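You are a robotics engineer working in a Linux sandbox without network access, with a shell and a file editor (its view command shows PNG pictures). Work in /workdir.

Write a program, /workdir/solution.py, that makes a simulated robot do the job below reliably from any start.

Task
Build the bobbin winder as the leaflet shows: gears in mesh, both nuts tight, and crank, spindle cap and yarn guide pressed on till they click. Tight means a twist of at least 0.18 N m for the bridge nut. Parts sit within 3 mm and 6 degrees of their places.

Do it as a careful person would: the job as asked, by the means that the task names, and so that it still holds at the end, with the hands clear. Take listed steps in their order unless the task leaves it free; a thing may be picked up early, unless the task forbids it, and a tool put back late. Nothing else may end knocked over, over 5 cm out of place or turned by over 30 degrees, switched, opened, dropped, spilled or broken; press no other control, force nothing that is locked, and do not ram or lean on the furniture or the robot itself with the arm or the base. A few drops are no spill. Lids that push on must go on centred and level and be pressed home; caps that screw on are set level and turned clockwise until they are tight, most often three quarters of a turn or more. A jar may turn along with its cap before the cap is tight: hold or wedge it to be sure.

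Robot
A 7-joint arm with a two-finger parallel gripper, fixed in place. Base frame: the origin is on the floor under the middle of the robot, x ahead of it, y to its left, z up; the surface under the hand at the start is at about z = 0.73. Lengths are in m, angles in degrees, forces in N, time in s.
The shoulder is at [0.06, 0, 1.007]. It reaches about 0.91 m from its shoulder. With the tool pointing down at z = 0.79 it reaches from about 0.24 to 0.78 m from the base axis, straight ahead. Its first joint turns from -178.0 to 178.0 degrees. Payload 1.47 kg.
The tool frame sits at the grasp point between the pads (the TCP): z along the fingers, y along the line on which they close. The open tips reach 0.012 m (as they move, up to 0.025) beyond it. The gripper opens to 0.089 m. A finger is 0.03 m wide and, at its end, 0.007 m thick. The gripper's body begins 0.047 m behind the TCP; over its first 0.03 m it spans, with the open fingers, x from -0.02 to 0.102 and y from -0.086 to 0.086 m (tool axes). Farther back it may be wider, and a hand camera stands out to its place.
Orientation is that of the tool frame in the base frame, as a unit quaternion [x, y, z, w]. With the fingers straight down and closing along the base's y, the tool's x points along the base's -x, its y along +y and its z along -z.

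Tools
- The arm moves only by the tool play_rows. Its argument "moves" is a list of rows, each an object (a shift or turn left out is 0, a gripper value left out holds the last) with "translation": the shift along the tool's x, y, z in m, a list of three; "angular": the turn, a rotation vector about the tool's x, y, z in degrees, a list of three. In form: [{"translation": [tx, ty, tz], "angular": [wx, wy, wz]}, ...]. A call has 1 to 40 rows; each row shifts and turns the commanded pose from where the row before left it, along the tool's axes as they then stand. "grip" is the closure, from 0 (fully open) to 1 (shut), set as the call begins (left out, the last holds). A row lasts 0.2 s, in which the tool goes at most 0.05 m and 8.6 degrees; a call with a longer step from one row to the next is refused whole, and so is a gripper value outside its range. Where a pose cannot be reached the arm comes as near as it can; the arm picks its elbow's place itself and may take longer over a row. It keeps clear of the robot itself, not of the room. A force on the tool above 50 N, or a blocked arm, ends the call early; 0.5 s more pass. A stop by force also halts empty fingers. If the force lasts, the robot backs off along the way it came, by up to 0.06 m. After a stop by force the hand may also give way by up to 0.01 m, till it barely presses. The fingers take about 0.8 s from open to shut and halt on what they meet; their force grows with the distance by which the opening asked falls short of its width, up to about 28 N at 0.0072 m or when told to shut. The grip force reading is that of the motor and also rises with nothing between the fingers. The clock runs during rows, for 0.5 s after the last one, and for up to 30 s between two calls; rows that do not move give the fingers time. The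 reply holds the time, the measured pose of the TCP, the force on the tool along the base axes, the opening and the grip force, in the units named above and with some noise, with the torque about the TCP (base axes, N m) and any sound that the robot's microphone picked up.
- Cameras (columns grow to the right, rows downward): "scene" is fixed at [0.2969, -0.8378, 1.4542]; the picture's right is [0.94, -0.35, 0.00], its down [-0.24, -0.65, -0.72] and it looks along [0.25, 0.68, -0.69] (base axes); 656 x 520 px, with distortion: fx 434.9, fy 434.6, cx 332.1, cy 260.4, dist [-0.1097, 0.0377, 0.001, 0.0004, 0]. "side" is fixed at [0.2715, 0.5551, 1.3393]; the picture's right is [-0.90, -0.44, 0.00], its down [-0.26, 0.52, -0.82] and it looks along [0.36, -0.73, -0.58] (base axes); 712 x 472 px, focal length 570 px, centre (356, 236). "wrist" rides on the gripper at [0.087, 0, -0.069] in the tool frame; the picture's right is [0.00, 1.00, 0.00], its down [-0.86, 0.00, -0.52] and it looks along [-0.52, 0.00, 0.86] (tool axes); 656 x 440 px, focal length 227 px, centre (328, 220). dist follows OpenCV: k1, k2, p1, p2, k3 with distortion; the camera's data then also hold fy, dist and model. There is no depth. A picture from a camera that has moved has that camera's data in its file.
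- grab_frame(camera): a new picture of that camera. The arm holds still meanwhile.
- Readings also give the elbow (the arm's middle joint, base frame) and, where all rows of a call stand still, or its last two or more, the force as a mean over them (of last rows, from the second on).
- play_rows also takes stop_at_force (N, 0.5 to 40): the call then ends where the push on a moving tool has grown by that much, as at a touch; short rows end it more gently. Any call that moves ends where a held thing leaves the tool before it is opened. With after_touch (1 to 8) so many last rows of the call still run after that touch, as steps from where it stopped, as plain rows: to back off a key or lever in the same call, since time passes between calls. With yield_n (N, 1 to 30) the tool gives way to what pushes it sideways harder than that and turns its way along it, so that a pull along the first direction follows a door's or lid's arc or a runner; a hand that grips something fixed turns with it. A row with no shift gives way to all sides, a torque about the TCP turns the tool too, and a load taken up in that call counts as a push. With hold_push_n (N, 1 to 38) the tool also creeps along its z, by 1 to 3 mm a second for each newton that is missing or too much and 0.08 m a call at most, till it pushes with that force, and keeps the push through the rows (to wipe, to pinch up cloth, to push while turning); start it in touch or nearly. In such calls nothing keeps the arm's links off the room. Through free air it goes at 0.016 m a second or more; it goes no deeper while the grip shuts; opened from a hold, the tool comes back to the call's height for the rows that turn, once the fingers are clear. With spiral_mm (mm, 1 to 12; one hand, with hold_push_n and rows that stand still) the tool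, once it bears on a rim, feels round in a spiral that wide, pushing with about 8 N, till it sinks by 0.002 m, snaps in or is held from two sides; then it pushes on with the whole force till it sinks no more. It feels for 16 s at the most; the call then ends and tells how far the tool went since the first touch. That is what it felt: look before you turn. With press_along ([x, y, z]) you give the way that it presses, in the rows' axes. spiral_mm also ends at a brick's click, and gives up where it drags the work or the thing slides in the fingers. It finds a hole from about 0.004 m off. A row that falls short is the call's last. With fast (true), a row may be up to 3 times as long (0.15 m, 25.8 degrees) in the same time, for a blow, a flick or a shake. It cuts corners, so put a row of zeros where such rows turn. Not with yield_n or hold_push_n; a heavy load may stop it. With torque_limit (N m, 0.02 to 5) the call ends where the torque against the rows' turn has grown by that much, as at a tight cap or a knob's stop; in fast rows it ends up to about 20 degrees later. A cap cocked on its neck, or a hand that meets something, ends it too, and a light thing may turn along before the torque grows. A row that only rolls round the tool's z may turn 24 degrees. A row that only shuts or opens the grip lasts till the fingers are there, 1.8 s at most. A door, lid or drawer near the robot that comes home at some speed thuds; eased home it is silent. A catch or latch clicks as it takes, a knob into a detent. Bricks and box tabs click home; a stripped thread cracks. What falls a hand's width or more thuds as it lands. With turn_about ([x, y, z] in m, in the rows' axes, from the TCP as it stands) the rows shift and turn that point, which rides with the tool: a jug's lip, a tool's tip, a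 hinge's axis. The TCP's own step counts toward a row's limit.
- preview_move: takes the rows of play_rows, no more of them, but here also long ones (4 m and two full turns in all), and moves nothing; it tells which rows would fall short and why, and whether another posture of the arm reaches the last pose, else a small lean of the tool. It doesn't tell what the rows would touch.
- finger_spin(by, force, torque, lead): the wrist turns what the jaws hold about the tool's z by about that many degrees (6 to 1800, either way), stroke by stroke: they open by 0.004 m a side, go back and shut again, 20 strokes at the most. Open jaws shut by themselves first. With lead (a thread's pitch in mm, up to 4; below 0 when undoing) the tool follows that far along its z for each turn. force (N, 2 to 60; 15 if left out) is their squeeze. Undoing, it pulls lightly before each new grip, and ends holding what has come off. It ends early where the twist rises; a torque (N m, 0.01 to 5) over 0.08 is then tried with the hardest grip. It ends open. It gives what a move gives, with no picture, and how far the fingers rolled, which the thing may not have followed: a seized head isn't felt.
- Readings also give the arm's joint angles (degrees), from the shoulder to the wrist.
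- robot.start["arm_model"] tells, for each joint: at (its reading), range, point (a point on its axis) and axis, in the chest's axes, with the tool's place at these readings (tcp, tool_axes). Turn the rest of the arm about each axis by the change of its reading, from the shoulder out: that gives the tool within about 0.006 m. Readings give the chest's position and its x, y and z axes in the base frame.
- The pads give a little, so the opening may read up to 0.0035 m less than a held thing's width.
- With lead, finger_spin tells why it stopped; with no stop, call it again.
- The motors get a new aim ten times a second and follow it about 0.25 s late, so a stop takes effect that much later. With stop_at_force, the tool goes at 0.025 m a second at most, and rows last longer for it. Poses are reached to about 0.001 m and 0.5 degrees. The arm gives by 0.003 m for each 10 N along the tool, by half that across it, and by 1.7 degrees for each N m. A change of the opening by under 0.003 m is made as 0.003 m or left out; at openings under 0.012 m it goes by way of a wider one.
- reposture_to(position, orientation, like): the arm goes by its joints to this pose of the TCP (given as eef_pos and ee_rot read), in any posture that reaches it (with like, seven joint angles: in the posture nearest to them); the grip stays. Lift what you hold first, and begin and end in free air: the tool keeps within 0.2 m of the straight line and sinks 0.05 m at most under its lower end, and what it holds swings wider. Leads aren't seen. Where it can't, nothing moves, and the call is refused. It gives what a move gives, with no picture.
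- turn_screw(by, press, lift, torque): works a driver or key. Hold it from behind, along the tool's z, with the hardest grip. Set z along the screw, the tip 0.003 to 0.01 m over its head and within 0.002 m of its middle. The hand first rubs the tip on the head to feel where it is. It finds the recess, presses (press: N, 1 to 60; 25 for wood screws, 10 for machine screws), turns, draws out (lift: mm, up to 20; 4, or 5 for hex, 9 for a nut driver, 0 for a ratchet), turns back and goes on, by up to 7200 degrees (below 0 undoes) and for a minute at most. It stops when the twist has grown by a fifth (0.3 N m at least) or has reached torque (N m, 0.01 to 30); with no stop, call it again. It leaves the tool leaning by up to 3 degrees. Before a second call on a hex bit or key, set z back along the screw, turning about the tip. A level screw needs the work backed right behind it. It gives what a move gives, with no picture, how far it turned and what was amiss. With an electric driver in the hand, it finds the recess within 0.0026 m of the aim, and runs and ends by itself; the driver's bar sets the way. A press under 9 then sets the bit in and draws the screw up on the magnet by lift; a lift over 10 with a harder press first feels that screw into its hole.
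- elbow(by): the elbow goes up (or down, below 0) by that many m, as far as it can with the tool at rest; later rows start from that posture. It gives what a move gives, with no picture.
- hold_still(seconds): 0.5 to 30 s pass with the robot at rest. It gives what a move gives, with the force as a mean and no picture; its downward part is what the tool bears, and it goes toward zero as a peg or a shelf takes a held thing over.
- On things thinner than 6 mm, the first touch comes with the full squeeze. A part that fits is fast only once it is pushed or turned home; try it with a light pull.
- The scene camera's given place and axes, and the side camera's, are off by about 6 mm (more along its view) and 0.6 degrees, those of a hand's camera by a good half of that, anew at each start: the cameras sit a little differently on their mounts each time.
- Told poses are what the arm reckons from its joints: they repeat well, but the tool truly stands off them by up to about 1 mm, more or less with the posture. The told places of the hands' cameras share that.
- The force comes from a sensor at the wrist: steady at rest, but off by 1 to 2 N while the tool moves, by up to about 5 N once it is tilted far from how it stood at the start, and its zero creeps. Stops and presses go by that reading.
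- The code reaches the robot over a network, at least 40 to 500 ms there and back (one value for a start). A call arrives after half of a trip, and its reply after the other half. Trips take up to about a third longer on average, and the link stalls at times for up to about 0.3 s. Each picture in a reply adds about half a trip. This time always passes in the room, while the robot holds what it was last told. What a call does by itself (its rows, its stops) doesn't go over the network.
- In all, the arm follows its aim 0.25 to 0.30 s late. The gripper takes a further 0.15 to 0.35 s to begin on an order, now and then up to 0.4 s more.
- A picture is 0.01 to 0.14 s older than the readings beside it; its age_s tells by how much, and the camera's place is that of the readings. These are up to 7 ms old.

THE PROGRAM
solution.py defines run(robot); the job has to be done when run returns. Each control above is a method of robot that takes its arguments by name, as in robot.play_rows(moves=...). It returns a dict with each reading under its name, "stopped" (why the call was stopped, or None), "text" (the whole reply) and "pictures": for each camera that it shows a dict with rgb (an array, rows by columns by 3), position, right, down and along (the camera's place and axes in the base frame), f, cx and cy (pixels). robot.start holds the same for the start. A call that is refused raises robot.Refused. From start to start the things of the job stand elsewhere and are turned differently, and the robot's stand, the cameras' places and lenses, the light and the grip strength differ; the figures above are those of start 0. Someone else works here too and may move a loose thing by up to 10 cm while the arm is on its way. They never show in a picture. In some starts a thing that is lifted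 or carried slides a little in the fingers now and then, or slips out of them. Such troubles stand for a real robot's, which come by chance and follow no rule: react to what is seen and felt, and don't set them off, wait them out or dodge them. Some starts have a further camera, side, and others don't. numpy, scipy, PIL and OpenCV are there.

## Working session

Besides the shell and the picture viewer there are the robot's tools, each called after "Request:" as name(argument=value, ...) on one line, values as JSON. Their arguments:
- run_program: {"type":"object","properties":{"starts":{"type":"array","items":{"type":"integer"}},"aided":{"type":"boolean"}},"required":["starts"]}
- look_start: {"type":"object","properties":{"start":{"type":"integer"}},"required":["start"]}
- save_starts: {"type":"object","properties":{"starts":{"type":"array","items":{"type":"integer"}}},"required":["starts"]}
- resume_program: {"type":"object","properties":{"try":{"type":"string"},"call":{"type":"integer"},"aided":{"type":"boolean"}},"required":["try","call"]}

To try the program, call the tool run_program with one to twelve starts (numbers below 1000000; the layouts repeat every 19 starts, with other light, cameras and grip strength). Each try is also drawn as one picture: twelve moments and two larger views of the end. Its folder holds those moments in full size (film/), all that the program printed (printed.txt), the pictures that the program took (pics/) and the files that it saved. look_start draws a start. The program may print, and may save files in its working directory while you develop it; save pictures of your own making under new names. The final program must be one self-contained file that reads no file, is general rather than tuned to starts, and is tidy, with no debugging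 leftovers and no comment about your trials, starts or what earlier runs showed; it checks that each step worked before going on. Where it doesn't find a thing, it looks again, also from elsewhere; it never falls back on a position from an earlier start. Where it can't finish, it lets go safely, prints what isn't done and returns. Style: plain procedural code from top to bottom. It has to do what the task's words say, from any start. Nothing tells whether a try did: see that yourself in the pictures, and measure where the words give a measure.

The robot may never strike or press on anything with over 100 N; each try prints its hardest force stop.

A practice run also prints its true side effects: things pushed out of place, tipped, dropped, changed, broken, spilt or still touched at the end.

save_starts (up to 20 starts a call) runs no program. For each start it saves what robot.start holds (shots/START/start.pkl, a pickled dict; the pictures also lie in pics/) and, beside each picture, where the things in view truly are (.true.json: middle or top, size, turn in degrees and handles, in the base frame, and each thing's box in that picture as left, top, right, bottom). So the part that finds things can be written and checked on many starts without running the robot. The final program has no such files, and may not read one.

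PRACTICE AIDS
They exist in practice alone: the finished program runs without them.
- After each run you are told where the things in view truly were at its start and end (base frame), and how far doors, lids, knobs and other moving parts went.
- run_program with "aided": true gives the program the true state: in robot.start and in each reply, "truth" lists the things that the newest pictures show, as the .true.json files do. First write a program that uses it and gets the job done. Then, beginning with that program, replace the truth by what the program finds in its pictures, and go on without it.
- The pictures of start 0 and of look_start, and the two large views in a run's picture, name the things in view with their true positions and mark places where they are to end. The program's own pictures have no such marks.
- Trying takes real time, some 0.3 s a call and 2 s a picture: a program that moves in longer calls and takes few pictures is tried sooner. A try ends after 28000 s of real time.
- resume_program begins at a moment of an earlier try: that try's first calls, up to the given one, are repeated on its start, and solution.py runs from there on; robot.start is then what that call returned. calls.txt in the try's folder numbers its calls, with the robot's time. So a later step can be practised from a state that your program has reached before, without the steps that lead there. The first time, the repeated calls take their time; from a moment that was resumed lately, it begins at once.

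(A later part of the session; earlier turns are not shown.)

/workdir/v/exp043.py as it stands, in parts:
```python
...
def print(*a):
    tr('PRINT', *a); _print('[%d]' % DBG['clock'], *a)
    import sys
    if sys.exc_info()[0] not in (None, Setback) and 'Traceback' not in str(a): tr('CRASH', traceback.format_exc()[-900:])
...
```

```bash
cd /workdir && ls runs | tail -8; ls runs/044* runs/043*; for d in runs/044*/*117* runs/044*/*119* runs/043*/*126*; do echo "== $d"; ls $d | head; ls $d/pics | wc -l; tail -8 $d/printed.txt; done; df -h /workdir | tail -1; free -m
```

```text
043_start160
044_start115
044_start116
044_start117
044_start119
044_start121
044_start123
044_start124
runs/043_start114:
calls.txt
film
film.png
log.pkl
pics
printed.txt
solution.py
trace.txt

runs/043_start118:
calls.txt
film
film.png
log.pkl
pics
printed.txt
solution.py
trace.txt

runs/043_start120:
calls.txt
film
film.png
log.pkl
pics
printed.txt
solution.py
trace.txt

runs/043_start122:
calls.txt
film
film.png
log.pkl
pics
printed.txt
solution.py
trace.txt

runs/043_start125:
calls.txt
film
film.png
log.pkl
pics
printed.txt
solution.py
trace.txt

runs/043_start126:
pics
printed.txt
solution.py
trace.txt

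runs/043_start159:
calls.txt
film
film.png
log.pkl
pics
printed.txt
solution.py
trace.txt

runs/043_start160:
calls.txt
film
film.png
log.pkl
pics
printed.txt
solution.py
trace.txt

runs/044_start115:
calls.txt
film
film.png
log.pkl
pics
printed.txt
solution.py
trace.txt

runs/044_start116:
calls.txt
film
film.png
log.pkl
pics
printed.txt
solution.py
trace.txt

runs/044_start117:
pics
printed.txt
solution.py
trace.txt

runs/044_start119:
pics
printed.txt
solution.py
trace.txt

runs/044_start121:
calls.txt
film
film.png
log.pkl
pics
printed.txt
solution.py
trace.txt

runs/044_start123:
calls.txt
film
film.png
log.pkl
pics
printed.txt
solution.py
trace.txt

runs/044_start124:
calls.txt
film
film.png
log.pkl
pics
printed.txt
solution.py
trace.txt
== runs/044*/*117*
0
== runs/044*/*119*
0
== runs/043*/*126*
0
/dev/vda        252G  6.2G   75G   8% /
               total        used        free      shared  buff/cache   available
Mem:            3984         300        3750          13         115        3684
Swap:              0           0           0ls: cannot access 'runs/044*/*117*': No such file or directory
ls: cannot access 'runs/044*/*117*/pics': No such file or directory
tail: cannot open 'runs/044*/*117*/printed.txt' for reading: No such file or directory
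ls: cannot access 'runs/044*/*119*': No such file or directory
ls: cannot access 'runs/044*/*119*/pics': No such file or directory
tail: cannot open 'runs/044*/*119*/printed.txt' for reading: No such file or directory
ls: cannot access 'runs/043*/*126*': No such file or directory
ls: cannot access 'runs/043*/*126*/pics': No such file or directory
tail: cannot open 'runs/043*/*126*/printed.txt' for reading: No such file or directory
```

```bash
cd /workdir && for d in runs/044_start117 runs/044_start119 runs/043_start126; do echo "== $d"; ls -la $d; ls $d/pics | wc -l; tail -8 $d/printed.txt; tail -4 $d/trace.txt | cut -c1-200; done; dmesg 2>/dev/null | tail -20
```

```text
== runs/044_start117
total 204
drwxr-xr-x   4 agent agent   4096 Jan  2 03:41 .
drwxr-xr-x 183 agent agent   4096 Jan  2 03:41 ..
drwxr-xr-x   2 agent agent  20480 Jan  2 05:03 .link
drwxr-xr-x   2 agent agent  12288 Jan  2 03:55 pics
-rw-r--r--   1 agent agent    167 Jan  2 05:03 printed.txt
-rw-r--r--   1 agent agent 100902 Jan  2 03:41 solution.py
-rw-r--r--   1 agent agent  54636 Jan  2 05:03 trace.txt
182
[400] Beginning again: the nut slipped out of the fingers.
[659] Beginning again: the nut slipped out of the fingers.
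[725] Beginning again: the nut can't be reached.
 385  725.0   TAKE_STOCK -> ([], [0.2, 0.0, 0.6, 0.4, -0.4, 0.7]) (67s)
 385  725.0    SHIFT_CLEAR None
 385  725.0   PRINT Beginning again: the nut can't be reached.
 385  725.0   GET_CLEAR 
== runs/044_start119
total 388
drwxr-xr-x   4 agent agent   4096 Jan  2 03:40 .
drwxr-xr-x 183 agent agent   4096 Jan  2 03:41 ..
drwxr-xr-x   2 agent agent  69632 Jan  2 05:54 .link
drwxr-xr-x   2 agent agent  20480 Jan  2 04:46 pics
-rw-r--r--   1 agent agent   1102 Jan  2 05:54 printed.txt
-rw-r--r--   1 agent agent 100902 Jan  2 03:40 solution.py
-rw-r--r--   1 agent agent 180624 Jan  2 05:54 trace.txt
600
[1627] Beginning again: the spindle cap rests otherwise than it seemed.
[1788] Beginning again: the yarn guide slipped out of the fingers.
[2033] Beginning again: the yarn guide needed a second look.
[2090] Beginning again: the tension weight slipped out of the fingers.
[2175] Beginning again: the tension weight isn't where it seemed.
[2218] Beginning again: the tension weight can't be reached.
[2319] Beginning again: the tension weight isn't where it seemed.
[2359] Beginning again: the tension weight can't be reached.
1331 2359.1   TAKE_STOCK -> ([], [1.4, -0.8, -2.4, 0.5, -0.1, -0.2]) (38s)
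1331 2359.1    SHIFT_CLEAR None
1331 2359.1   PRINT Beginning again: the tension weight can't be reached.
1331 2359.1   GET_CLEAR 
== runs/043_start126
total 332
drwxr-xr-x   4 agent agent   4096 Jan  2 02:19 .
drwxr-xr-x 183 agent agent   4096 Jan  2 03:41 ..
drwxr-xr-x   2 agent agent  61440 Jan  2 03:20 .link
drwxr-xr-x   2 agent agent  20480 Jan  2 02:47 pics
-rw-r--r--   1 agent agent    700 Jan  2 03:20 printed.txt
-rw-r--r--   1 agent agent  99592 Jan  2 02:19 solution.py
-rw-r--r--   1 agent agent 133782 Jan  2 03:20 trace.txt
416
[650] Beginning again: the nut had to be shifted clear.
[812] One view is left out: the arm refused a move (it found no way there; nothing moved).
[970] Beginning again: the drive collar slipped out of the fingers.
[1172] Beginning again: something is no longer where it was.
[1323] Beginning again: the tension disc slipped out of the fingers.
[1482] Beginning again: the yarn guide slipped out of the fingers.
[1538] Beginning again: the yarn guide can't be reached.
[1603] Beginning again: the yarn guide can't be reached.
 944 1603.0   TAKE_STOCK -> ([], [0.2, -1.0, -1.1, -0.2, 0.5, -0.0]) (25s)
 944 1603.0    SHIFT_CLEAR None
 944 1603.0   PRINT Beginning again: the yarn guide can't be reached.
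 944 1603.0   GET_CLEAR 
```

```bash
cd /workdir && sed -n 280,302p src/3_search.py; sed -n 1,100p src/5_plan.py
```

```text
    return rating(thing, views) * shown ** 0.4 * min(1, 1.5 - 0.8 * off) * 0.75 ** in_vain


def search(name, views, area=WORK_AREA, rests=None, askew=False):
    """The likeliest place of a part that isn't among the known things yet, or None. An askew
    part needn't rest on the bare table."""
    found, play = [], ANYHOW if askew else ON_TABLE
    poses = likely_poses(name, views, area,
                         odd_stances(KIT[name]) if askew else rests or rests_of(name),
                         np.arange(0, 0.075, 0.012) if askew else [0])
    things = (dict(thing_at(name, pose), awkward=askew) for pose in poses)
    for thing in islice(filter(has_room, things), 50 if askew else 10):
        shown = best_views(thing, views, 4 if askew else 3)
        fit(thing, shown, play, (6, 5, 4, 3) if askew else (4, 3))
        if rating(thing, shown) > 0.2 and has_room(thing):
            settle(thing, shown, play)
            if name in EITHER_WAY_UP and thing["pose"][2, 2] < 0:
                thing["pose"] = flipped(thing)
            found.append(dict(thing, rating=credit(thing, shown)))
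    best = max(found, key=lambda thing: thing["rating"], default=None)
    return best if best and best["rating"] > 0.38 else None


# ------------------------------------------------------- choosing a grasp

def grip_between(width, closing, *lines):
    touches = [np.linspace(a, b, 9) * MM for a, b in lines]
    return dict(width=width * MM, closing=np.array(closing, float), touches=touches)


def grip_across(width, z0, z1):
    return grip_between(width, (0, 1, 0), [(0, 0, z0), (0, 0, z1)])


def grip_along(length, x=0):
    return grip_between(length, (0, 0, 1), [(x - 2, 0, length / 2), (x + 2, 0, length / 2)])


def bridge_grips(*places):
    return [grip_between(36, (1, 0, 0), [(0, y, 3.5), (0, y, 10)]) for y in places]


# Where the pads may hold each part. The first grip is the one that it is fitted with.
GRIPS = {
    "double gear": [grip_across(18, 28, 37)],
    "spindle gear": [grip_across(7.8, 98, 128), grip_across(17.2, 20, 50)],
    "large gear": [grip_across(17.5, 42, 66)],
    "spacer": [grip_across(18, 25, 38)],
    "bridge": bridge_grips(0, 40, -40),
    "nut": [grip_across(26, 4.5, 12)],
    "crank": [grip_across(24, 5, 16),
              grip_between(65, (1, 0, 0), [(-12, 0, 12), (-12, 0, 16)],
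                           [(53.6, 0, 18), (53.6, 0, 24)]),
              grip_between(16, (0, 0, 1), [(0, -8, 8), (0, 8, 8)])],
    "drive collar": [grip_across(30, 4, 12)],
    "bobbin": [grip_across(40, 54, 66)],
    "spindle cap": [grip_across(22, 5, 14)],
    "tension disc": [grip_across(32, 3.5, 9)],
    "yarn guide": [grip_across(16, 28, 42), grip_along(66)],
    "tension weight": [grip_across(24, 7.5, 16)],
}
# More grips, to get a part out of an awkward place.
SPARE_GRIPS = {
    "double gear": [grip_along(37)],
    "spindle gear": [grip_across(7.8, 58, 84)],
    "large gear": [grip_across(17, 1, 10)],
    "spacer": [grip_across(18, 12, 26), grip_along(38)],
    "bridge": bridge_grips(75, -75, 105, -105),
    "nut": [grip_along(12)],
    "crank": [grip_between(18.6, closing, [(44.3, 0, 19), (44.3, 0, 33)])
              for closing in ((1, 0, 0), (0, 1, 0))] + [grip_along(40, 44.3)],
    "drive collar": [grip_along(12)],
    "bobbin": [grip_across(15, 26, 40), grip_along(66)],
    "spindle cap": [grip_along(18)],
    "tension disc": [grip_along(9)],
    "yarn guide": [grip_across(16, 14, 28), grip_across(17.5, 59, 63)],
    "tension weight": [grip_along(18)],
}
TILTS = (0, 15, -15, 25, -25, 35, -35, 45, -45, 55, -55)
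LEANS = ((0, 0), (20, 0), (-20, 0), (0, 20), (0, -20), (40, 0), (-40, 0), (0, 40), (0, -40),
         (58, 0), (-58, 0))
PICK_ROOM, RELEASE_ROOM, HOVER = 14 * MM, 8 * MM, 0.09


def stands(pose):
    return abs(pose[2, 2]) > 0.985


def is_small(thing):
    return thing["size"] < 0.018


def twins_of(thing):
    """The poses in which a thing would look as it does, in groups that differ by a turn about
    the vertical alone. A round thing's y is level in all of them."""
    pose = thing["pose"]
    if thing["period"] == 360:
        return [[pose]]
    if stands(pose):
        return [[pose @ turn("z", angle) for angle in range(0, 360, 15)]]
    ends = [pose] + [flipped(thing)] * (thing["name"] in EITHER_WAY_UP)
    return [[end @ turn("z", heading(-end[2, :3]))] for end in ends]


def turned_like(thing, earlier):
    """A thing's pose, and for a round thing the one of its twins nearest to an earlier pose."""
    if thing["period"] == 360:
        return thing["pose"]
    change = inv(thing["pose"]) @ earlier
    return thing["pose"] @ turn("z", heading([change[0, 0] + change[1, 1],
                                              change[1, 0] - change[0, 1]]))


def pad_places(thing, grip, axes, stances):
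    """The tool's pose in a part's frame with these axes that gives the pads the best hold, with
    the hand off the part's other places and off the table in all the stances, and its cost.
    For an awkward part, poses to either side of that follow."""
    tip, touches = fingertip(grip["width"]), [touch @ axes[:3, :3] for touch in grip["touches"]]
    offsets = lattice(np.arange(-20, 21), [0], np.arange(-36, 25, 0.5))
    places = np.vstack(touches).mean(0) + offsets * MM
    holds = []
    for touch in touches:
        x, _, z = np.moveaxis(touch - places[:, None], 2, 0)
```

```bash
cd /workdir && for d in runs/044_start117 runs/044_start119 runs/043_start126; do echo "== $d"; ls -lat --time-style=full-iso $d/.link | head -6; ls -lat --time-style=full-iso $d/pics | head -4; ls -la --time-style=full-iso $d/trace.txt; grep -n "TAKE_STOCK\|SHIFT_CLEAR\|PRINT\|CHOOSE" $d/trace.txt | tail -12 | cut -c1-220; done; cat dbg.py | head -120
```

```text
== runs/044_start117
total 3128
drwxr-xr-x 2 agent agent 20480 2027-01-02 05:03:16.970502924 +0000 .
-rw-r--r-- 1 agent agent   257 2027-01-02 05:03:16.970502924 +0000 call386
-rw-r--r-- 1 agent agent    66 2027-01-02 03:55:54.941548382 +0000 call385
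-rw-r--r-- 1 agent agent   329 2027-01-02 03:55:53.788718588 +0000 call384
-rw-r--r-- 1 agent agent   350 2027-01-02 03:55:51.938279754 +0000 call383
total 40836
drwxr-xr-x 2 agent agent  12288 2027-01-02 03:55:55.958004059 +0000 .
drwxr-xr-x 4 agent agent   4096 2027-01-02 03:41:01.603553678 +0000 ..
-rw-r--r-- 1 agent agent    277 1970-01-01 00:00:00.000000000 +0000 000_scene.json
-rw-r--r-- 1 agent agent 54636 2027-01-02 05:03:16.963761843 +0000 runs/044_start117/trace.txt
333: 203  406.2   TAKE_STOCK ['nut']
388: 244  465.6   TAKE_STOCK -> ([], [0.2, 0.0, 0.6, 0.4, -0.4, 0.7]) (65s)
389: 244  465.6   CHOOSE_PART -> (array([0.5771, 0.0606, 0.7929]), 'az -53 tilt -5', 0.04, array([0.4076, 0.27  ])) (13s)
414: 261  526.8    TAKE_STOCK ['nut']
467: 302  585.2    TAKE_STOCK -> ([], [0.2, 0.0, 0.6, 0.4, -0.4, 0.7]) (56s)
468: 302  585.2   CHOOSE_PART -> (array([0.4073, 0.2706, 0.736 ]), 'az 90 tilt 0', 0.04, False) (58s)
501: 322  624.4   CHOOSE_PART -> (array([ 0.4366, -0.2216,  0.736 ]), 'az 0 tilt 0', 0.04, False) (1s)
530: 341  659.8   PRINT Beginning again: the nut slipped out of the fingers.
535: 344  665.2   TAKE_STOCK ['nut']
589: 385  725.0   TAKE_STOCK -> ([], [0.2, 0.0, 0.6, 0.4, -0.4, 0.7]) (67s)
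590: 385  725.0    SHIFT_CLEAR None
591: 385  725.0   PRINT Beginning again: the nut can't be reached.
== runs/044_start119
total 10760
drwxr-xr-x 2 agent agent 69632 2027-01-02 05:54:31.627058669 +0000 .
-rw-r--r-- 1 agent agent   257 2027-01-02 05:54:31.627058669 +0000 call1332
-rw-r--r-- 1 agent agent    66 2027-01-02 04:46:11.140012314 +0000 call1331
-rw-r--r-- 1 agent agent   491 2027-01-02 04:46:09.808544551 +0000 call1330
-rw-r--r-- 1 agent agent   345 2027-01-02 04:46:08.087415850 +0000 call1329
total 130568
drwxr-xr-x 2 agent agent  20480 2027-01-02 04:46:12.007818845 +0000 .
drwxr-xr-x 4 agent agent   4096 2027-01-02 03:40:17.947551836 +0000 ..
-rw-r--r-- 1 agent agent    273 1970-01-01 00:00:00.000000000 +0000 000_scene.json
-rw-r--r-- 1 agent agent 180624 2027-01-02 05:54:31.619891527 +0000 runs/044_start119/trace.txt
1786:1234 2180.9   TAKE_STOCK ['tension weight']
1822:1264 2218.8   TAKE_STOCK -> ([], [1.4, -0.8, -2.4, 0.5, -0.1, -0.2]) (46s)
1823:1264 2218.8    SHIFT_CLEAR None
1824:1264 2218.8   PRINT Beginning again: the tension weight can't be reached.
1828:1266 2252.6   TAKE_STOCK ['tension weight']
1864:1296 2286.7   TAKE_STOCK -> ([], [1.4, -0.8, -2.4, 0.5, -0.1, -0.2]) (40s)
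1865:1296 2286.7    SHIFT_CLEAR ('tension weight', 'push', 'way 23', 'az 23 tilt 57')
1870:1299 2319.7   PRINT Beginning again: the tension weight isn't where it seemed.
1874:1301 2323.5   TAKE_STOCK ['tension weight']
1910:1331 2359.1   TAKE_STOCK -> ([], [1.4, -0.8, -2.4, 0.5, -0.1, -0.2]) (38s)
1911:1331 2359.1    SHIFT_CLEAR None
1912:1331 2359.1   PRINT Beginning again: the tension weight can't be reached.
== runs/043_start126
total 7684
drwxr-xr-x 2 agent agent 61440 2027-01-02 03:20:24.913888939 +0000 .
-rw-r--r-- 1 agent agent   257 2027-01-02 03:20:24.913888939 +0000 call948
-rw-r--r-- 1 agent agent    66 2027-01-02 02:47:07.522182234 +0000 call947
-rw-r--r-- 1 agent agent   324 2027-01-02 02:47:06.812434876 +0000 call946
-rw-r--r-- 1 agent agent   348 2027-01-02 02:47:05.922244789 +0000 call945
total 88848
drwxr-xr-x 2 agent agent  20480 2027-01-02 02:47:07.944164966 +0000 .
drwxr-xr-x 4 agent agent   4096 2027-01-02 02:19:11.911346595 +0000 ..
-rw-r--r-- 1 agent agent    275 1970-01-01 00:00:00.000000000 +0000 000_scene.json
-rw-r--r-- 1 agent agent 133782 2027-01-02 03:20:24.907501516 +0000 runs/043_start126/trace.txt
1219: 816 1381.4   CHOOSE_PART -> (array([ 0.6063, -0.2744,  0.7345]), 'az -89 tilt 0', 0.046, False) (2s)
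1255: 837 1418.5   CHOOSE_PART -> (array([ 0.6828, -0.3525,  0.7385]), 'az -37 tilt 14', 0.03, array([ 0.4141, -0.23  ])) (3s)
1278: 852 1446.0   CHOOSE_PART -> (array([ 0.4226, -0.2621,  0.7385]), 'az 104 tilt 44', 0.03, False) (1s)
1304: 871 1482.3   PRINT Beginning again: the yarn guide slipped out of the fingers.
1309: 874 1486.8   TAKE_STOCK ['yarn guide']
1357: 915 1538.8   TAKE_STOCK -> ([], [0.2, -1.0, -1.1, -0.2, 0.5, -0.0]) (43s)
1358: 915 1538.8    SHIFT_CLEAR None
1359: 915 1538.8   PRINT Beginning again: the yarn guide can't be reached.
1363: 917 1572.3   TAKE_STOCK ['yarn guide']
1397: 944 1603.0   TAKE_STOCK -> ([], [0.2, -1.0, -1.1, -0.2, 0.5, -0.0]) (25s)
1398: 944 1603.0    SHIFT_CLEAR None
1399: 944 1603.0   PRINT Beginning again: the yarn guide can't be reached.


# ======================= DEV WRAPPER
import pickle, time, traceback
np.set_printoptions(precision=4, suppress=True, linewidth=220)
DBG = dict(views=[], f=open('trace.txt', 'w'), clock=0, n=0, truth=[], depth=0)
_print = print
def tr(*a):
    _print('%4d %6.1f' % (DBG['n'], DBG['clock']), ' ' * DBG['depth'], *a, file=DBG['f'], flush=True)
def print(*a):
    tr('PRINT', *a); _print('[%d]' % DBG['clock'], *a)
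    import sys
    if sys.exc_info()[0] not in (None, Setback) and 'Traceback' not in str(a): tr('CRASH', traceback.format_exc()[-900:])
SKIP = ('clock','eef_pos','ee_rot','force','wrist_torque','opening','grip_force','joint angles','elbow','chest position','chest axes','mean force')
class Spy:
    def __init__(s, robot): s.r = robot; s.start = robot.start; s.Refused = robot.Refused
    def __getattr__(s, name):
        def call(**k):
            try: r = getattr(s.r, name)(**k)
            except s.Refused as e: tr('REFUSED', name, e, k); raise
            DBG['n'] += 1
            if 'truth' in r: DBG['truth'] = r['truth']
            if name != 'grab_frame':
                DBG['clock'] = r['clock']
                txt = ' / '.join(l.split('; the commanded')[0].replace('the force on the tool changed by as much as was asked', 'touch')[:200] for l in r['text'].split('\n') if l.split(':')[0] not in SKIP and 'joints allow' not in l)
                o = {a: (round(b, 2) if isinstance(b, float) else b) for a, b in k.items() if a in ('grip', 'stop_at_force', 'hold_push_n', 'spiral_mm')}
                tr('.', name[:4], len(k.get('moves', [])), *['%s=%s' % (a[:6], b) for a, b in o.items()], 'p', r['eef_pos'], 'F', r['force'], 'Tz', r['wrist_torque'][2], 'o', r['opening'], 'g', r['grip_force'], 'q', [round(x) for x in r['joint angles']], txt)
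            return r
        return call
NAMES = {'winder base': 'base', 'wooden bobbin': 'bobbin', 'bridge nut': 'nut'}
def versus(thing):
    T = [t for t in DBG['truth'] if NAMES.get(t['name'], t['name']) == thing['name']]
    if not T: return ''
    c = middle_of(thing); t = min(T, key=lambda t: norm(c - t['centre']))
    return 'err %s tilt %s' % (((c - t['centre']) * 1e3).round(1), t['tilt'])
def six(p): return (p[:3, 3] * 1e3).round(1).tolist() + np.degrees(rotation_vector(p)).round(1).tolist()
def wrap(name, before=None, after=None):
    f = globals()[name]
    def g(*a, **k):
        if before: tr(name.upper(), before(*a, **k))
        DBG['depth'] += 1; t0 = time.time()
        try: r = f(*a, **k)
        finally: DBG['depth'] -= 1
        if after: tr(name.upper(), '->', after(r, *a, **k), '(%.0fs)' % (time.time() - t0))
        return r
    globals()[name] = g
def _look(v):
    DBG['views'].append(dict(n=DBG['n'], hand=v['hand'], opening=v['opening'], truth=DBG['truth'], mount=NOW['mount'], held=NOW['held'] and NOW['held']['name'],
        things=[(t['name'], t['pose'], t['fitted']) for t in NOW['things']]))
    DBG['view'] = v
    return len(DBG['views']) - 1, held_err()
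def hd(h): return 'az %d tilt %d' % (heading(h[:, 0]), angle_between(h[:3, 2], -UP) * np.sign(h[2, 0] + 1e-9))
wrap('look', after=_look)
wrap('do_step', lambda s: s['name'], lambda r, s: r)
wrap('take_stock', lambda: missing(), lambda r: (missing(), six(inv(DBG['m0']) @ NOW['mount'])))
wrap('search', after=lambda r, n, *a, **k: r and '%s %.2f %s up %.0f askew %s' % (n, r['rating'], middle_of(r), angle_between(r['pose'][:3, 2], UP), r['awkward']))
wrap('choose_part', after=lambda r, s: (middle_of(r[0]), hd(r[1]['twin'] @ r[1]['tool']), round(r[1]['opening'], 3), 'down' in r[1] and r[1]['down'][:2, 3]))
wrap('is_there', after=lambda r, t, v, *a: '%s %s %.2f %s' % (t['name'], r, rating(t, v), versus(t)))
def held_err():
    t = NOW['held']; return versus(dict(t, pose=NOW['hand'] @ t['in hand'])) if t else ''
wrap('is_seated', after=lambda r, t, v: '%s %s %s' % (t['name'], r, versus(t)))
wrap('follow_base', after=lambda r: '%s %s' % (r, versus(NOW['base'])))
wrap('base_as_seen', after=lambda r, v: '%s gain %.2f %s' % (r[0] is not None, r[1], versus(NOW['base'])))
wrap('move_winder', lambda p: ((p - NOW['base']['pose'])[:3, 3] * 1e3).round(1))
wrap('nut_stroke', after=lambda r, h, a: '%d %.2f' % (a, r))
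_rating = rating
def rating(t, v):
    r = _rating(t, v)
    if 'step' in t: tr('RATING', t['name'], '%.2f' % r, len(v))
    return r
wrap('feel_way', after=lambda r, *a, **k: 'short %.1f' % (r * 1e3))
for n in ('set_down', 'thread_on', 'let_go', 'get_clear'): wrap(n, lambda *a: '')
for n in ('tighten', 'press_home'): wrap(n, lambda *a: '', lambda r, *a: r)
wrap('learn_mount', after=lambda r, p: DBG.update(m0=NOW['mount']))
_run = run
def run(robot):
    try: _run(Spy(robot))
    except Exception: print(traceback.format_exc()[-900:])
    finally:
        pickle.dump(dict(views=DBG['views'], start={k: v for k, v in robot.start.items() if k != 'pictures'}, wood=NOW.get('wood'), table=NOW.get('table'), clutter=NOW.get('clutter')), open('log.pkl', 'wb'))
wrap('crank_error', after=lambda r, c: '%.1f true %s' % (r, [t['yaw'] for t in DBG['truth'] if t['name'] == 'crank']))
```

```bash
cd /workdir
cat > gaps.py <<'E'
import sys, os, glob, re
for pat in sys.argv[1:]:
  for d in sorted(glob.glob(f'runs/{pat}_*')):
    fs = [(int(f[4:]), os.path.getmtime(f'{d}/.link/{f}')) for f in os.listdir(d+'/.link') if re.fullmatch(r'call\d+', f)] if os.path.isdir(d+'/.link') else []
    fs.sort()
    g = sorted(((b[1]-a[1], a[0]) for a, b in zip(fs, fs[1:])), reverse=True)[:4]
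    print(d, len(fs), 'total %.0f min' % ((fs[-1][1]-fs[0][1])/60) if fs else '', [(round(x), n) for x, n in g])
E
python gaps.py 039 040 043 044; cat t41.py; cat t43.py; cat exp_plate.py; cat build.sh
```

```text
runs/039_start146 0  []
runs/039_start147 0  []
runs/039_start148 0  []
runs/039_start149 0  []
runs/039_start150 0  []
runs/039_start151 0  []
runs/039_start152 0  []
runs/039_start153 0  []
runs/040_start154 0  []
runs/040_start155 0  []
runs/040_start156 0  []
runs/040_start157 0  []
runs/040_start158 0  []
runs/040_start159 0  []
runs/040_start160 0  []
runs/040_start161 0  []
runs/043_start114 0  []
runs/043_start118 0  []
runs/043_start120 0  []
runs/043_start122 0  []
runs/043_start125 0  []
runs/043_start126 948 total 61 min [(1997, 947), (137, 918), (122, 40), (106, 358)]
runs/043_start159 0  []
runs/043_start160 0  []
runs/044_start115 0  []
runs/044_start116 0  []
runs/044_start117 386 total 82 min [(4042, 385), (78, 40), (27, 244), (20, 41)]
runs/044_start119 1332 total 134 min [(4100, 1331), (709, 1296), (272, 1264), (121, 717)]
runs/044_start121 0  []
runs/044_start123 0  []
runs/044_start124 0  []
# coverage of parts fallen on the winder: python t41.py first last [names...]
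import lab
from lab import *
best=pickle.load(open('layouts.pkl','rb'))
def stock(): raise Setback('stock')
def pc(t,w): raise Setback(('drag' if w['on top'] else 'push')+' way %d az %d lean %d rub %.2f'%(heading(w['lane']),heading(w['start'][:,0]),angle_between(w['start'][:3,2],-UP),rub(t,w)) if w else 'NONE')
def rub(t,w):
    gather_obstacles(t);W=cKDTree(NOW['obstacles'][NOW['obstacles'][:,2]>bottom_of(t)+3*MM]);H=placed(t['pose'],t['hull']);return max(np.mean(W.query(H+s*w['lane'])[0]<1.5*MM) for s in np.linspace(0,.8,9))
lab.take_stock=stock;lab.shift_clear=pc
def scene(seed,names=None):
    rng=np.random.default_rng(seed);s=rng.choice(list(best));e=best[s];learn_arm(e['start'])
    T=[thing_at(a,b) for a,b in e['things']]
    for t in T: t['fitted']=t['name'] in('base','leaflet')
    base=[t for t in T if t['name']=='base'][0]
    C=e['clutter'];C=C[cKDTree(np.vstack([placed(t['pose'],t['hull']) for t in T])).query(C)[0]>0.03] if len(C) else C
    NOW.update({'things':T,'base':base,'held':None,'clutter':C,'table':e['table'],'failed grasps':[],'in doubt':False,'dropped':set()})
    ks=[k for k,st in enumerate(STEPS) if (st['name'] in names if names else k in(3,4) or k>5)]
    k=rng.choice(ks)
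    for st in STEPS[:k]:
        t=[t for t in T if t['name']==st['name'] and not t['fitted']][0];t.update(pose=place_of(st),fitted=True)
    st=STEPS[k];old=[t for t in T if t['name']==st['name'] and not t['fitted']][0];T[:]=[t for t in T if t is not old]
    NOW['dropped'].add(st['name'])
    fixed=[t for t in T if t['fitted'] and t['name']!='leaflet']
    F=np.vstack([placed(t['pose'],t['hull']) for t in fixed]);F=F[F[:,2]>TABLE+.0105];tree=cKDTree(F)
    tp=st['place'][:2,3]
    while 1:
        rests=KIT[st['name']]['rests'];rest=rests[rng.integers(len(rests))]
        if st['name'] in('bobbin','spacer'): rest=rests[1]
        p=np.r_[rng.uniform(-.05,.05),rng.uniform(-.153,.153)]
        if norm(p-tp)>.09: continue
        t=thing_at(st['name'],base['pose']@shift(*p,.01)@turn('z',rng.uniform(0,360))@rest);t.update(awkward=True,strayed=True)
        H=placed(t['pose'],t['hull'])
        if tree.query(H)[0].min()>1.3*MM and not any(inside_of(o['solids'],placed(inv(o['pose']),H+UP*.001)).any() for o in fixed): break
    T.append(t)
    return s,k,st,t,p
if __name__=='__main__':
  for seed in range(int(sys.argv[1]),int(sys.argv[2])):
    s,k,st,t,p=scene(seed,sys.argv[3:]);t0=time.time()
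    try:
        o,g=choose_part(st);r='grasp' if o is t else 'other'
    except Setback as err: r=str(err)
    print(seed,'L%d'%s,k,st['name'].replace(' ','_'),r,(p*1e3).round(),'up %d'%angle_between(t['pose'][:3,2],UP),'yaw %d'%heading(t['pose'][:,2] if not stands(t['pose']) else t['pose'][:,0]),'%.0fs'%(time.time()-t0),flush=True)
# only the shift planner
import lab,t41
from lab import *
for seed in (map(int,sys.argv[1].split(",")) if "," in sys.argv[1] else range(int(sys.argv[1]),int(sys.argv[2]))):
    s,k,st,t,p=t41.scene(seed,sys.argv[3:]);gather_obstacles(t);t0=time.time()
    try: t41.pc(t,way_to_shift(t))
    except Setback as err: r=str(err)
    print(seed,'L%d'%s,k,st['name'].replace(' ','_'),r,(p*1e3).round(),'up %d'%angle_between(t['pose'][:3,2],UP),'yaw %d'%heading(t['pose'][:,2] if not stands(t['pose']) else t['pose'][:,0]),'%.0fs'%(time.time()-t0),flush=True)

import random
DROP = dict(done=set())
ATTEMPTS = 10
def rel(p): return (placed(inv(NOW['base']['pose']), np.array(p)) * 1e3).round()
_thread_on = thread_on
def thread_on(step):
    rnd = DROP.setdefault('rnd', random.Random(int(NOW["wood"].sum() * 1e5) + 1))
    k = [s is step for s in STEPS].index(True)
    armed = id(step) not in DROP['done'] and k > 5 and rnd.random() < (0.25 if k in (8, 10) else 0.7)
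    DROP['done'].add(id(step))
    if armed:
        t = NOW['held']; gather_obstacles(); NOW['slack'] += 1.5 * MM
        way = way_in(step, inv(t['in hand']), t['width'])
        for _ in range(200):
            p = placed(NOW['base']['pose'], np.array([rnd.uniform(-.04, .04), rnd.uniform(-.14, .14), 0]))
            off = (p - place_of(step)[:3, 3]) * [1, 1, 0]
            if norm(off) < .02 or norm(off) > .1: continue
            goal = next((g for z in np.arange(-.09, .1, .01) for g in [shift(*off + z * UP) @ way['hand']]
                         if load_clearance(g, t['width'] + .012) > .008 and posture_for(g) is not None
                         and all(load_clearance(shift(z=r) @ g, t['width'] + .012) > .006 for r in np.arange(.01, .16, .01))), None)
            if goal is not None and placed(goal @ t['in hand'], t['hull'])[:, 2].min() < TABLE + .095: break
        else: goal = None
        if goal is not None:
            travel(goal); NOW['held'] = None
            tr('DROP', t['name'], rel(middle_of(t)))
            set_opening(t['width'] + 0.012); move(NOW['hand'] @ shift(z=-.04)); set_opening(0); NOW['held'] = t; play([STILL])
    _thread_on(step)
def tighten(nut): nut['pose'] = shift(z=nut['step']['loose']) @ nut['pose']
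def point_crank(c): pass
_find = find_part
def find_part(name, views):
    lost = name in NOW['lost']
    r = _find(name, views)
    if lost:
        T = {tuple(t['centre']): t for v in DBG['views'][-4:] for t in v['truth'] if NAMES.get(t['name'], t['name']) == name}
        tr('FOUND', name, r and ('%.2f' % r['rating'], r['awkward'], rel(middle_of(r)), round(angle_between(r['pose'][:3, 2], UP))), 'TRUE', [(rel(c), t['tilt']) for c, t in T.items()])
    return r
wrap('shift_clear', lambda t, w: w and (t['name'], 'drag' if w['on top'] else 'push', 'way %d' % heading(w['lane']), hd(w['start'])))
#!/bin/bash
cd /workdir
cat src/*.py > prog.py
if [ "$1" = dbg ]; then cat prog.py dbg.py $2 > solution.py; else cp prog.py solution.py; fi
python -m py_compile solution.py && wc -l solution.py
```

```bash
cd /workdir && cat src/4_motion.py; sed -n 520,592p runs/044_start117/trace.txt | cut -c1-170 | grep -v "\. play\|\. repo\|LOOK"
```

```text
# ------------------------------------------------------------------ the arm

STILL = {"translation": [0, 0, 0], "angular": [0, 0, 0]}
POINTING_DOWN = turn("x", 180)


class Setback(Exception):
    """A step didn't work, and has to be begun afresh."""


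def learn_arm(start):
    model = start["arm_model"]
    chest = shift(*start["chest position"])
    chest[:3, :3] = np.array(start["chest axes"]).T
    tool = shift(*model["tcp"])
    tool[:3, :3] = Rotation.from_matrix(np.array(model["tool_axes"]).T).as_matrix()
    NOW["arm"] = dict(at=np.array(model["at"]), range=np.array(model["range"]), tool=chest @ tool,
                      points=placed(chest, np.array(model["point"])),
                      axes=unit(np.array(model["axis"]) @ chest[:3, :3].T))
    NOW["shoulder"] = NOW["arm"]["points"][0]


def arm_at(joints):
    """The tool's pose at these joint angles, and a point and the direction of each joint's axis."""
    arm, pose, points, axes = NOW["arm"], np.eye(4), [], []
    for point, axis, angle in zip(arm["points"], arm["axes"], np.radians(joints - arm["at"])):
        points.append(placed(pose, point))
        axes.append(pose[:3, :3] @ axis)
        swing = spin(axis * angle)
        swing[:3, 3] = point - swing[:3, :3] @ point
        pose = pose @ swing
    return pose @ arm["tool"], np.array(points), np.array(axes)


def bearing_of(point):
    return heading(point - NOW["shoulder"])


def posture_for(pose):
    """Joint angles with the elbow straight up that reach a pose, or None."""
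    bearing = bearing_of(placed(pose, -0.2 * UP))
    roll = np.clip(wrapped(bearing - heading(pose[:, 0])), -165, 165)
    joints = np.array([bearing, 20, 0, 110, 0, 50, roll])
    low, high = NOW["arm"]["range"].T + [[5], [-5]]
    low[3] = 30
    for _ in range(25):
        reached, points, axes = arm_at(joints)
        miss = np.r_[pose[:3, 3] - reached[:3, 3], 0.3 * rotation_vector(pose @ inv(reached))]
        if norm(miss) < 0.3 * MM:
            return joints
        effect = np.vstack([np.cross(axes, reached[:3, 3] - points).T, 0.3 * axes.T])
        effect[:, 2] = 0
        step = effect.T @ np.linalg.solve(effect @ effect.T + 3e-5 * np.eye(6), miss)
        joints = np.clip(joints + np.degrees(step * min(1, 0.4 / np.abs(step).max())), low, high)
    return None


def hand_pose(point, azimuth, tilt=0):
    """The fingers lean by tilt toward the azimuth, and the camera is on that side."""
    return shift(*point) @ turn("z", azimuth) @ turn("y", -tilt) @ POINTING_DOWN


def between(start, goal, share):
    step = spin(share * rotation_vector(inv(start) @ goal))
    return shift(*share * (goal[:3, 3] - start[:3, 3])) @ start @ step


# ---------------------------------------------------------- keeping clear

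def gather_obstacles(without=None):
    """Collect the points to keep clear of, each with the slack that its doubt allows."""
    things = [thing for thing in NOW["things"] if thing is not without and thing is not NOW["held"]]
    sure = [placed(thing["pose"], thing["hull"]) for thing in things]
    for thing in [thing for thing in things if thing["name"] == "leaflet"]:
        rim = placed(thing["pose"], thing["rim"])
        sure += [rim - share * (rim[:, 2:] - TABLE) * UP for share in spaced(0, 1, 0.1)]
    sure = np.vstack([np.zeros((0, 3))] + sure)
    points = np.vstack([sure, NOW["clutter"]])
    slack = np.r_[np.zeros(len(sure)), np.where(NOW["clutter"][:, 2] < TABLE + 0.014, 8, 3) * MM]
    keep = np.unique(np.round(points / (3 * MM)).astype(int) @ [1, 1 << 12, 1 << 24], True)[1]
    NOW["obstacles"], NOW["slack"] = points[keep], slack[keep]
    NOW["tree"] = cKDTree(NOW["obstacles"])


def gaps_to_hand(local, opening):
    """Distances of points in the tool frame from the hand; below 0 inside it."""
    boxes = hand_boxes(opening)
    out = np.maximum(boxes[:, 0::2] - local[:, None], local[:, None] - boxes[:, 1::2])
    return (norm(out.clip(0), axis=2) + out.max(2).clip(None, 0)).min(1)


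def hand_clearance(pose, opening):
    local = placed(inv(pose), NOW["obstacles"])
    near = (np.abs(local - [0.027, 0, -0.13]) < [0.115, 0.12, 0.19]).all(1)
    return np.min(gaps_to_hand(local[near], opening) + NOW["slack"][near], initial=0.03)


def arm_clearance(joints):
    """How far the wrist and the forearm stay from the obstacles."""
    pose, points, axes = arm_at(joints)
    spine = np.vstack([line(points[5], points[5] - 0.3 * axes[4], 0.03)[0],
                       line(points[5], placed(pose, -0.24 * UP), 0.03)[0], points[5]])
    return NOW["tree"].query(spine, distance_upper_bound=0.1)[0].min() - 0.062


def lowest_point(pose, opening):
    return placed(pose, corners_of(hand_boxes(opening)))[..., 2].min() - TABLE


def load_clearance(pose, opening):
    """How far the hand and what it holds stay from the obstacles and the table."""
    gap = min(hand_clearance(pose, opening), lowest_point(pose, opening))
    if NOW["held"]:
        load = placed(pose @ NOW["held"]["in hand"], NOW["held"]["hull"][::5])
        gap = min(gap, load[:, 2].min() - TABLE,
                  NOW["tree"].query(load, distance_upper_bound=0.03)[0].min())
    return gap


# ------------------------------------------------------------------ moving

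def note(reply):
    """Keep the readings of a reply; a part that has left the fingers is a setback."""
    hand = shift(*reply["eef_pos"])
    hand[:3, :3] = Rotation.from_quat(reply["ee_rot"]).as_matrix()
    NOW.update(hand=hand, joints=np.array(reply["joint angles"]), opening=reply["opening"],
               twist=np.array(reply["wrist_torque"]) @ hand[:3, 2], stopped=reply.get("stopped"))
    sounds = [row for row in reply.get("text", "").splitlines() if row.startswith("heard")]
    NOW["clicked"] |= any("snap" in sound or "click" in sound for sound in sounds)
    thing = NOW["held"]
    if thing:
        thing["pose"] = hand @ thing["in hand"]
        if NOW["opening"] < 0.4 * thing["width"]:
            NOW["held"] = None
            lose(thing)
            raise Setback(f"the {thing['name']} slipped out of the fingers")


def lose(thing):
    """Forget where a thing is, but for where to begin looking for it."""
    NOW["things"] = [other for other in NOW["things"] if other is not thing]
    NOW["lost"][thing["name"]] = middle_of(thing)
    if "in hand" in thing:
        NOW["dropped"].add(thing["name"])
    NOW["in doubt"] = True


def play(rows, **options):
    for first in range(0, len(rows), 40):
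        note(NOW["robot"].play_rows(moves=rows[first:first + 40], **options))
        if NOW["stopped"]:
            break


def move(goal, step=0.04, pause=1, **options):
    """Take the tool straight from where it is measured to be to the goal."""
    way = inv(NOW["hand"]) @ goal
    count = int(max(norm(way[:3, 3]) / step, np.degrees(norm(rotation_vector(way))) / 7)) + 1
    poses = [between(np.eye(4), way, share) for share in np.linspace(0, 1, count + 1)]
    steps = [inv(a) @ b for a, b in zip(poses, poses[1:])]
    play([{"translation": row[:3, 3].tolist(), "angular": np.degrees(rotation_vector(row)).tolist()}
          for row in steps] + [STILL] * pause, **options)


def reach(goal, tries=2):
    """Move to the goal, and make up for what the arm falls short by."""
    for _ in range(tries):
        miss = inv(NOW["hand"]) @ goal
        if norm(miss[:3, 3]) < 0.7 * MM and norm(rotation_vector(miss)) < np.radians(0.3):
            return
        move(goal, 0.015, 2)


def feel_way(goal, force=4, step=2.5 * MM):
    """Move slowly till the goal or a touch, and tell how far short of the goal that is."""
    way = unit(goal[:3, 3] - NOW["hand"][:3, 3])
    move(goal, step, 2, stop_at_force=force)
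    return (goal[:3, 3] - NOW["hand"][:3, 3]) @ way


def set_opening(opening):
    grip = float(np.clip(1 - opening / WIDEST, 0, 1))
    if grip != NOW["grip"]:
        NOW["grip"] = grip
        play([STILL], grip=grip)
    if opening > 0 and abs(NOW["opening"] - opening) > 4 * MM:
        play([STILL] * 4, grip=grip)


def swing_to(pose, joints, halvings=2):
    """Go by the joints; a way that is refused as too wide a swing is taken in halves."""
    try:
        note(NOW["robot"].reposture_to(
            position=pose[:3, 3].tolist(), like=joints.tolist(),
            orientation=Rotation.from_matrix(pose[:3, :3]).as_quat().tolist()))
    except NOW["robot"].Refused as refusal:
        if not halvings:
            raise Setback(f"the arm refused a move ({refusal})")
        halfway = (NOW["joints"] + joints) / 2
        swing_to(arm_at(halfway)[0], halfway, halvings - 1)
        swing_to(pose, joints, halvings - 1)
    if norm(NOW["hand"][:3, 3] - pose[:3, 3]) > 0.012:
        raise Setback(f"the arm stopped on its way ({NOW['stopped']})")


def raised(pose, height):
    """A pose taken up to this height, and in toward the shoulder as far as it has to be."""
    inward = unit((NOW["shoulder"] - pose[:3, 3]) * [1, 1, 0])
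    for distance in (0, 0.015, 0.03, 0.06, -0.03, 0.1, -0.07):
        higher = shift(*inward * distance + UP * max(0, height - pose[2, 3])) @ pose
        joints = posture_for(higher)
        if joints is not None:
            return higher, joints
    return None, None


def travel(goal, opening=None):
    """Go up, over and down to the goal, as low as leaves room all the way."""
    gather_obstacles()
    start, width = NOW["hand"], max(NOW["opening"], opening or 0)
    at_ends = load_clearance(start, NOW["opening"]), load_clearance(goal, opening or width)
    for rise in (0, 0.02, 0.045, 0.075, 0.11, 0.15, 0.2, 0.26):
        height = max(start[2, 3], goal[2, 3]) + rise
        (first, joints_up), (last, joints_over) = raised(start, height), raised(goal, height)
        if height < start[2, 3] + 2 * MM:
            first, joints_up = start, NOW["joints"]
        if first is None or last is None:
            continue
        shares = np.linspace(0, 1, 3 + int(np.abs(joints_over - joints_up).max() / 2.5))
        postures = [joints_up + share * (joints_over - joints_up) for share in shares]
        upright = [(start, first, NOW["opening"], at_ends[0]),
                   (goal, last, opening or width, at_ends[1])]
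        if (all(arm_clearance(joints) > 0.005 and load_clearance(arm_at(joints)[0], width) > 0.02
                for joints in postures)
                and all(load_clearance(between(low, high, share), wide) > min(gap - MM, 3 * MM)
                        for low, high, wide, gap in upright for share in spaced(0, 1, 0.12))):
            break
    else:
        raise Setback("there is no free way for the arm")
    if first is not start:
        move(first, pause=0)
    if opening is not None:
        set_opening(opening)
    swing_to(last, joints_over)
    move(goal, pause=2)


def look():
    picture = NOW["robot"].grab_frame(camera="wrist")["pictures"]["wrist"]
    return prepared(picture, NOW["hand"], NOW["opening"])


 334  648.0   FEEL_WAY -> short -0.8 (5s)
 337  654.2   DROP nut [ -23. -112.   90.]
 341  659.8   PRINT Beginning again: the nut slipped out of the fingers.
 341  659.8   GET_CLEAR 
 344  665.2   TAKE_STOCK ['nut']
 373  705.1    BASE_AS_SEEN -> True gain 0.01  (0s)
 373  705.1    IS_THERE -> crank True 0.54 err [ 0.2 -0.5  0.1] tilt 90 (0s)
 373  705.1    IS_THERE -> yarn guide True 0.71 err [ 1.2 -0.7  0.5] tilt 89 (0s)
 373  705.1    IS_THERE -> bobbin True 0.75 err [-0.  0.  0.] tilt 0 (0s)
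 373  705.1    IS_THERE -> drive collar True 0.78 err [ 0.3 -0.3  0. ] tilt 0 (0s)
 373  705.1    IS_THERE -> tension disc True 0.73 err [ 1.  -0.2  0.5] tilt 0 (0s)
 373  705.1    IS_THERE -> tension weight True 0.64 err [ 0.1 -0.8  0. ] tilt 0 (0s)
 373  705.1    IS_THERE -> spindle cap True 0.74 err [ 0.3 -0.1  0. ] tilt 0 (0s)
 385  725.0    SEARCH -> None (1s)
 385  725.0    SEARCH -> nut 0.53 [0.6879 0.7952 0.743 ] up 90 askew False (1s)
 385  725.0    SEARCH -> nut 0.53 [0.5285 0.0236 0.7575] up 89 askew True (9s)
 385  725.0    FOUND nut ('0.53', False, array([126., 785.,  13.]), 90) TRUE [(array([-20., -74.,  16.]), 180), (array([ -1., 135.,  70.]), 0)]
 385  725.0   TAKE_STOCK -> ([], [0.2, 0.0, 0.6, 0.4, -0.4, 0.7]) (67s)
 385  725.0    SHIFT_CLEAR None
 385  725.0   PRINT Beginning again: the nut can't be reached.
 385  725.0   GET_CLEAR 
```

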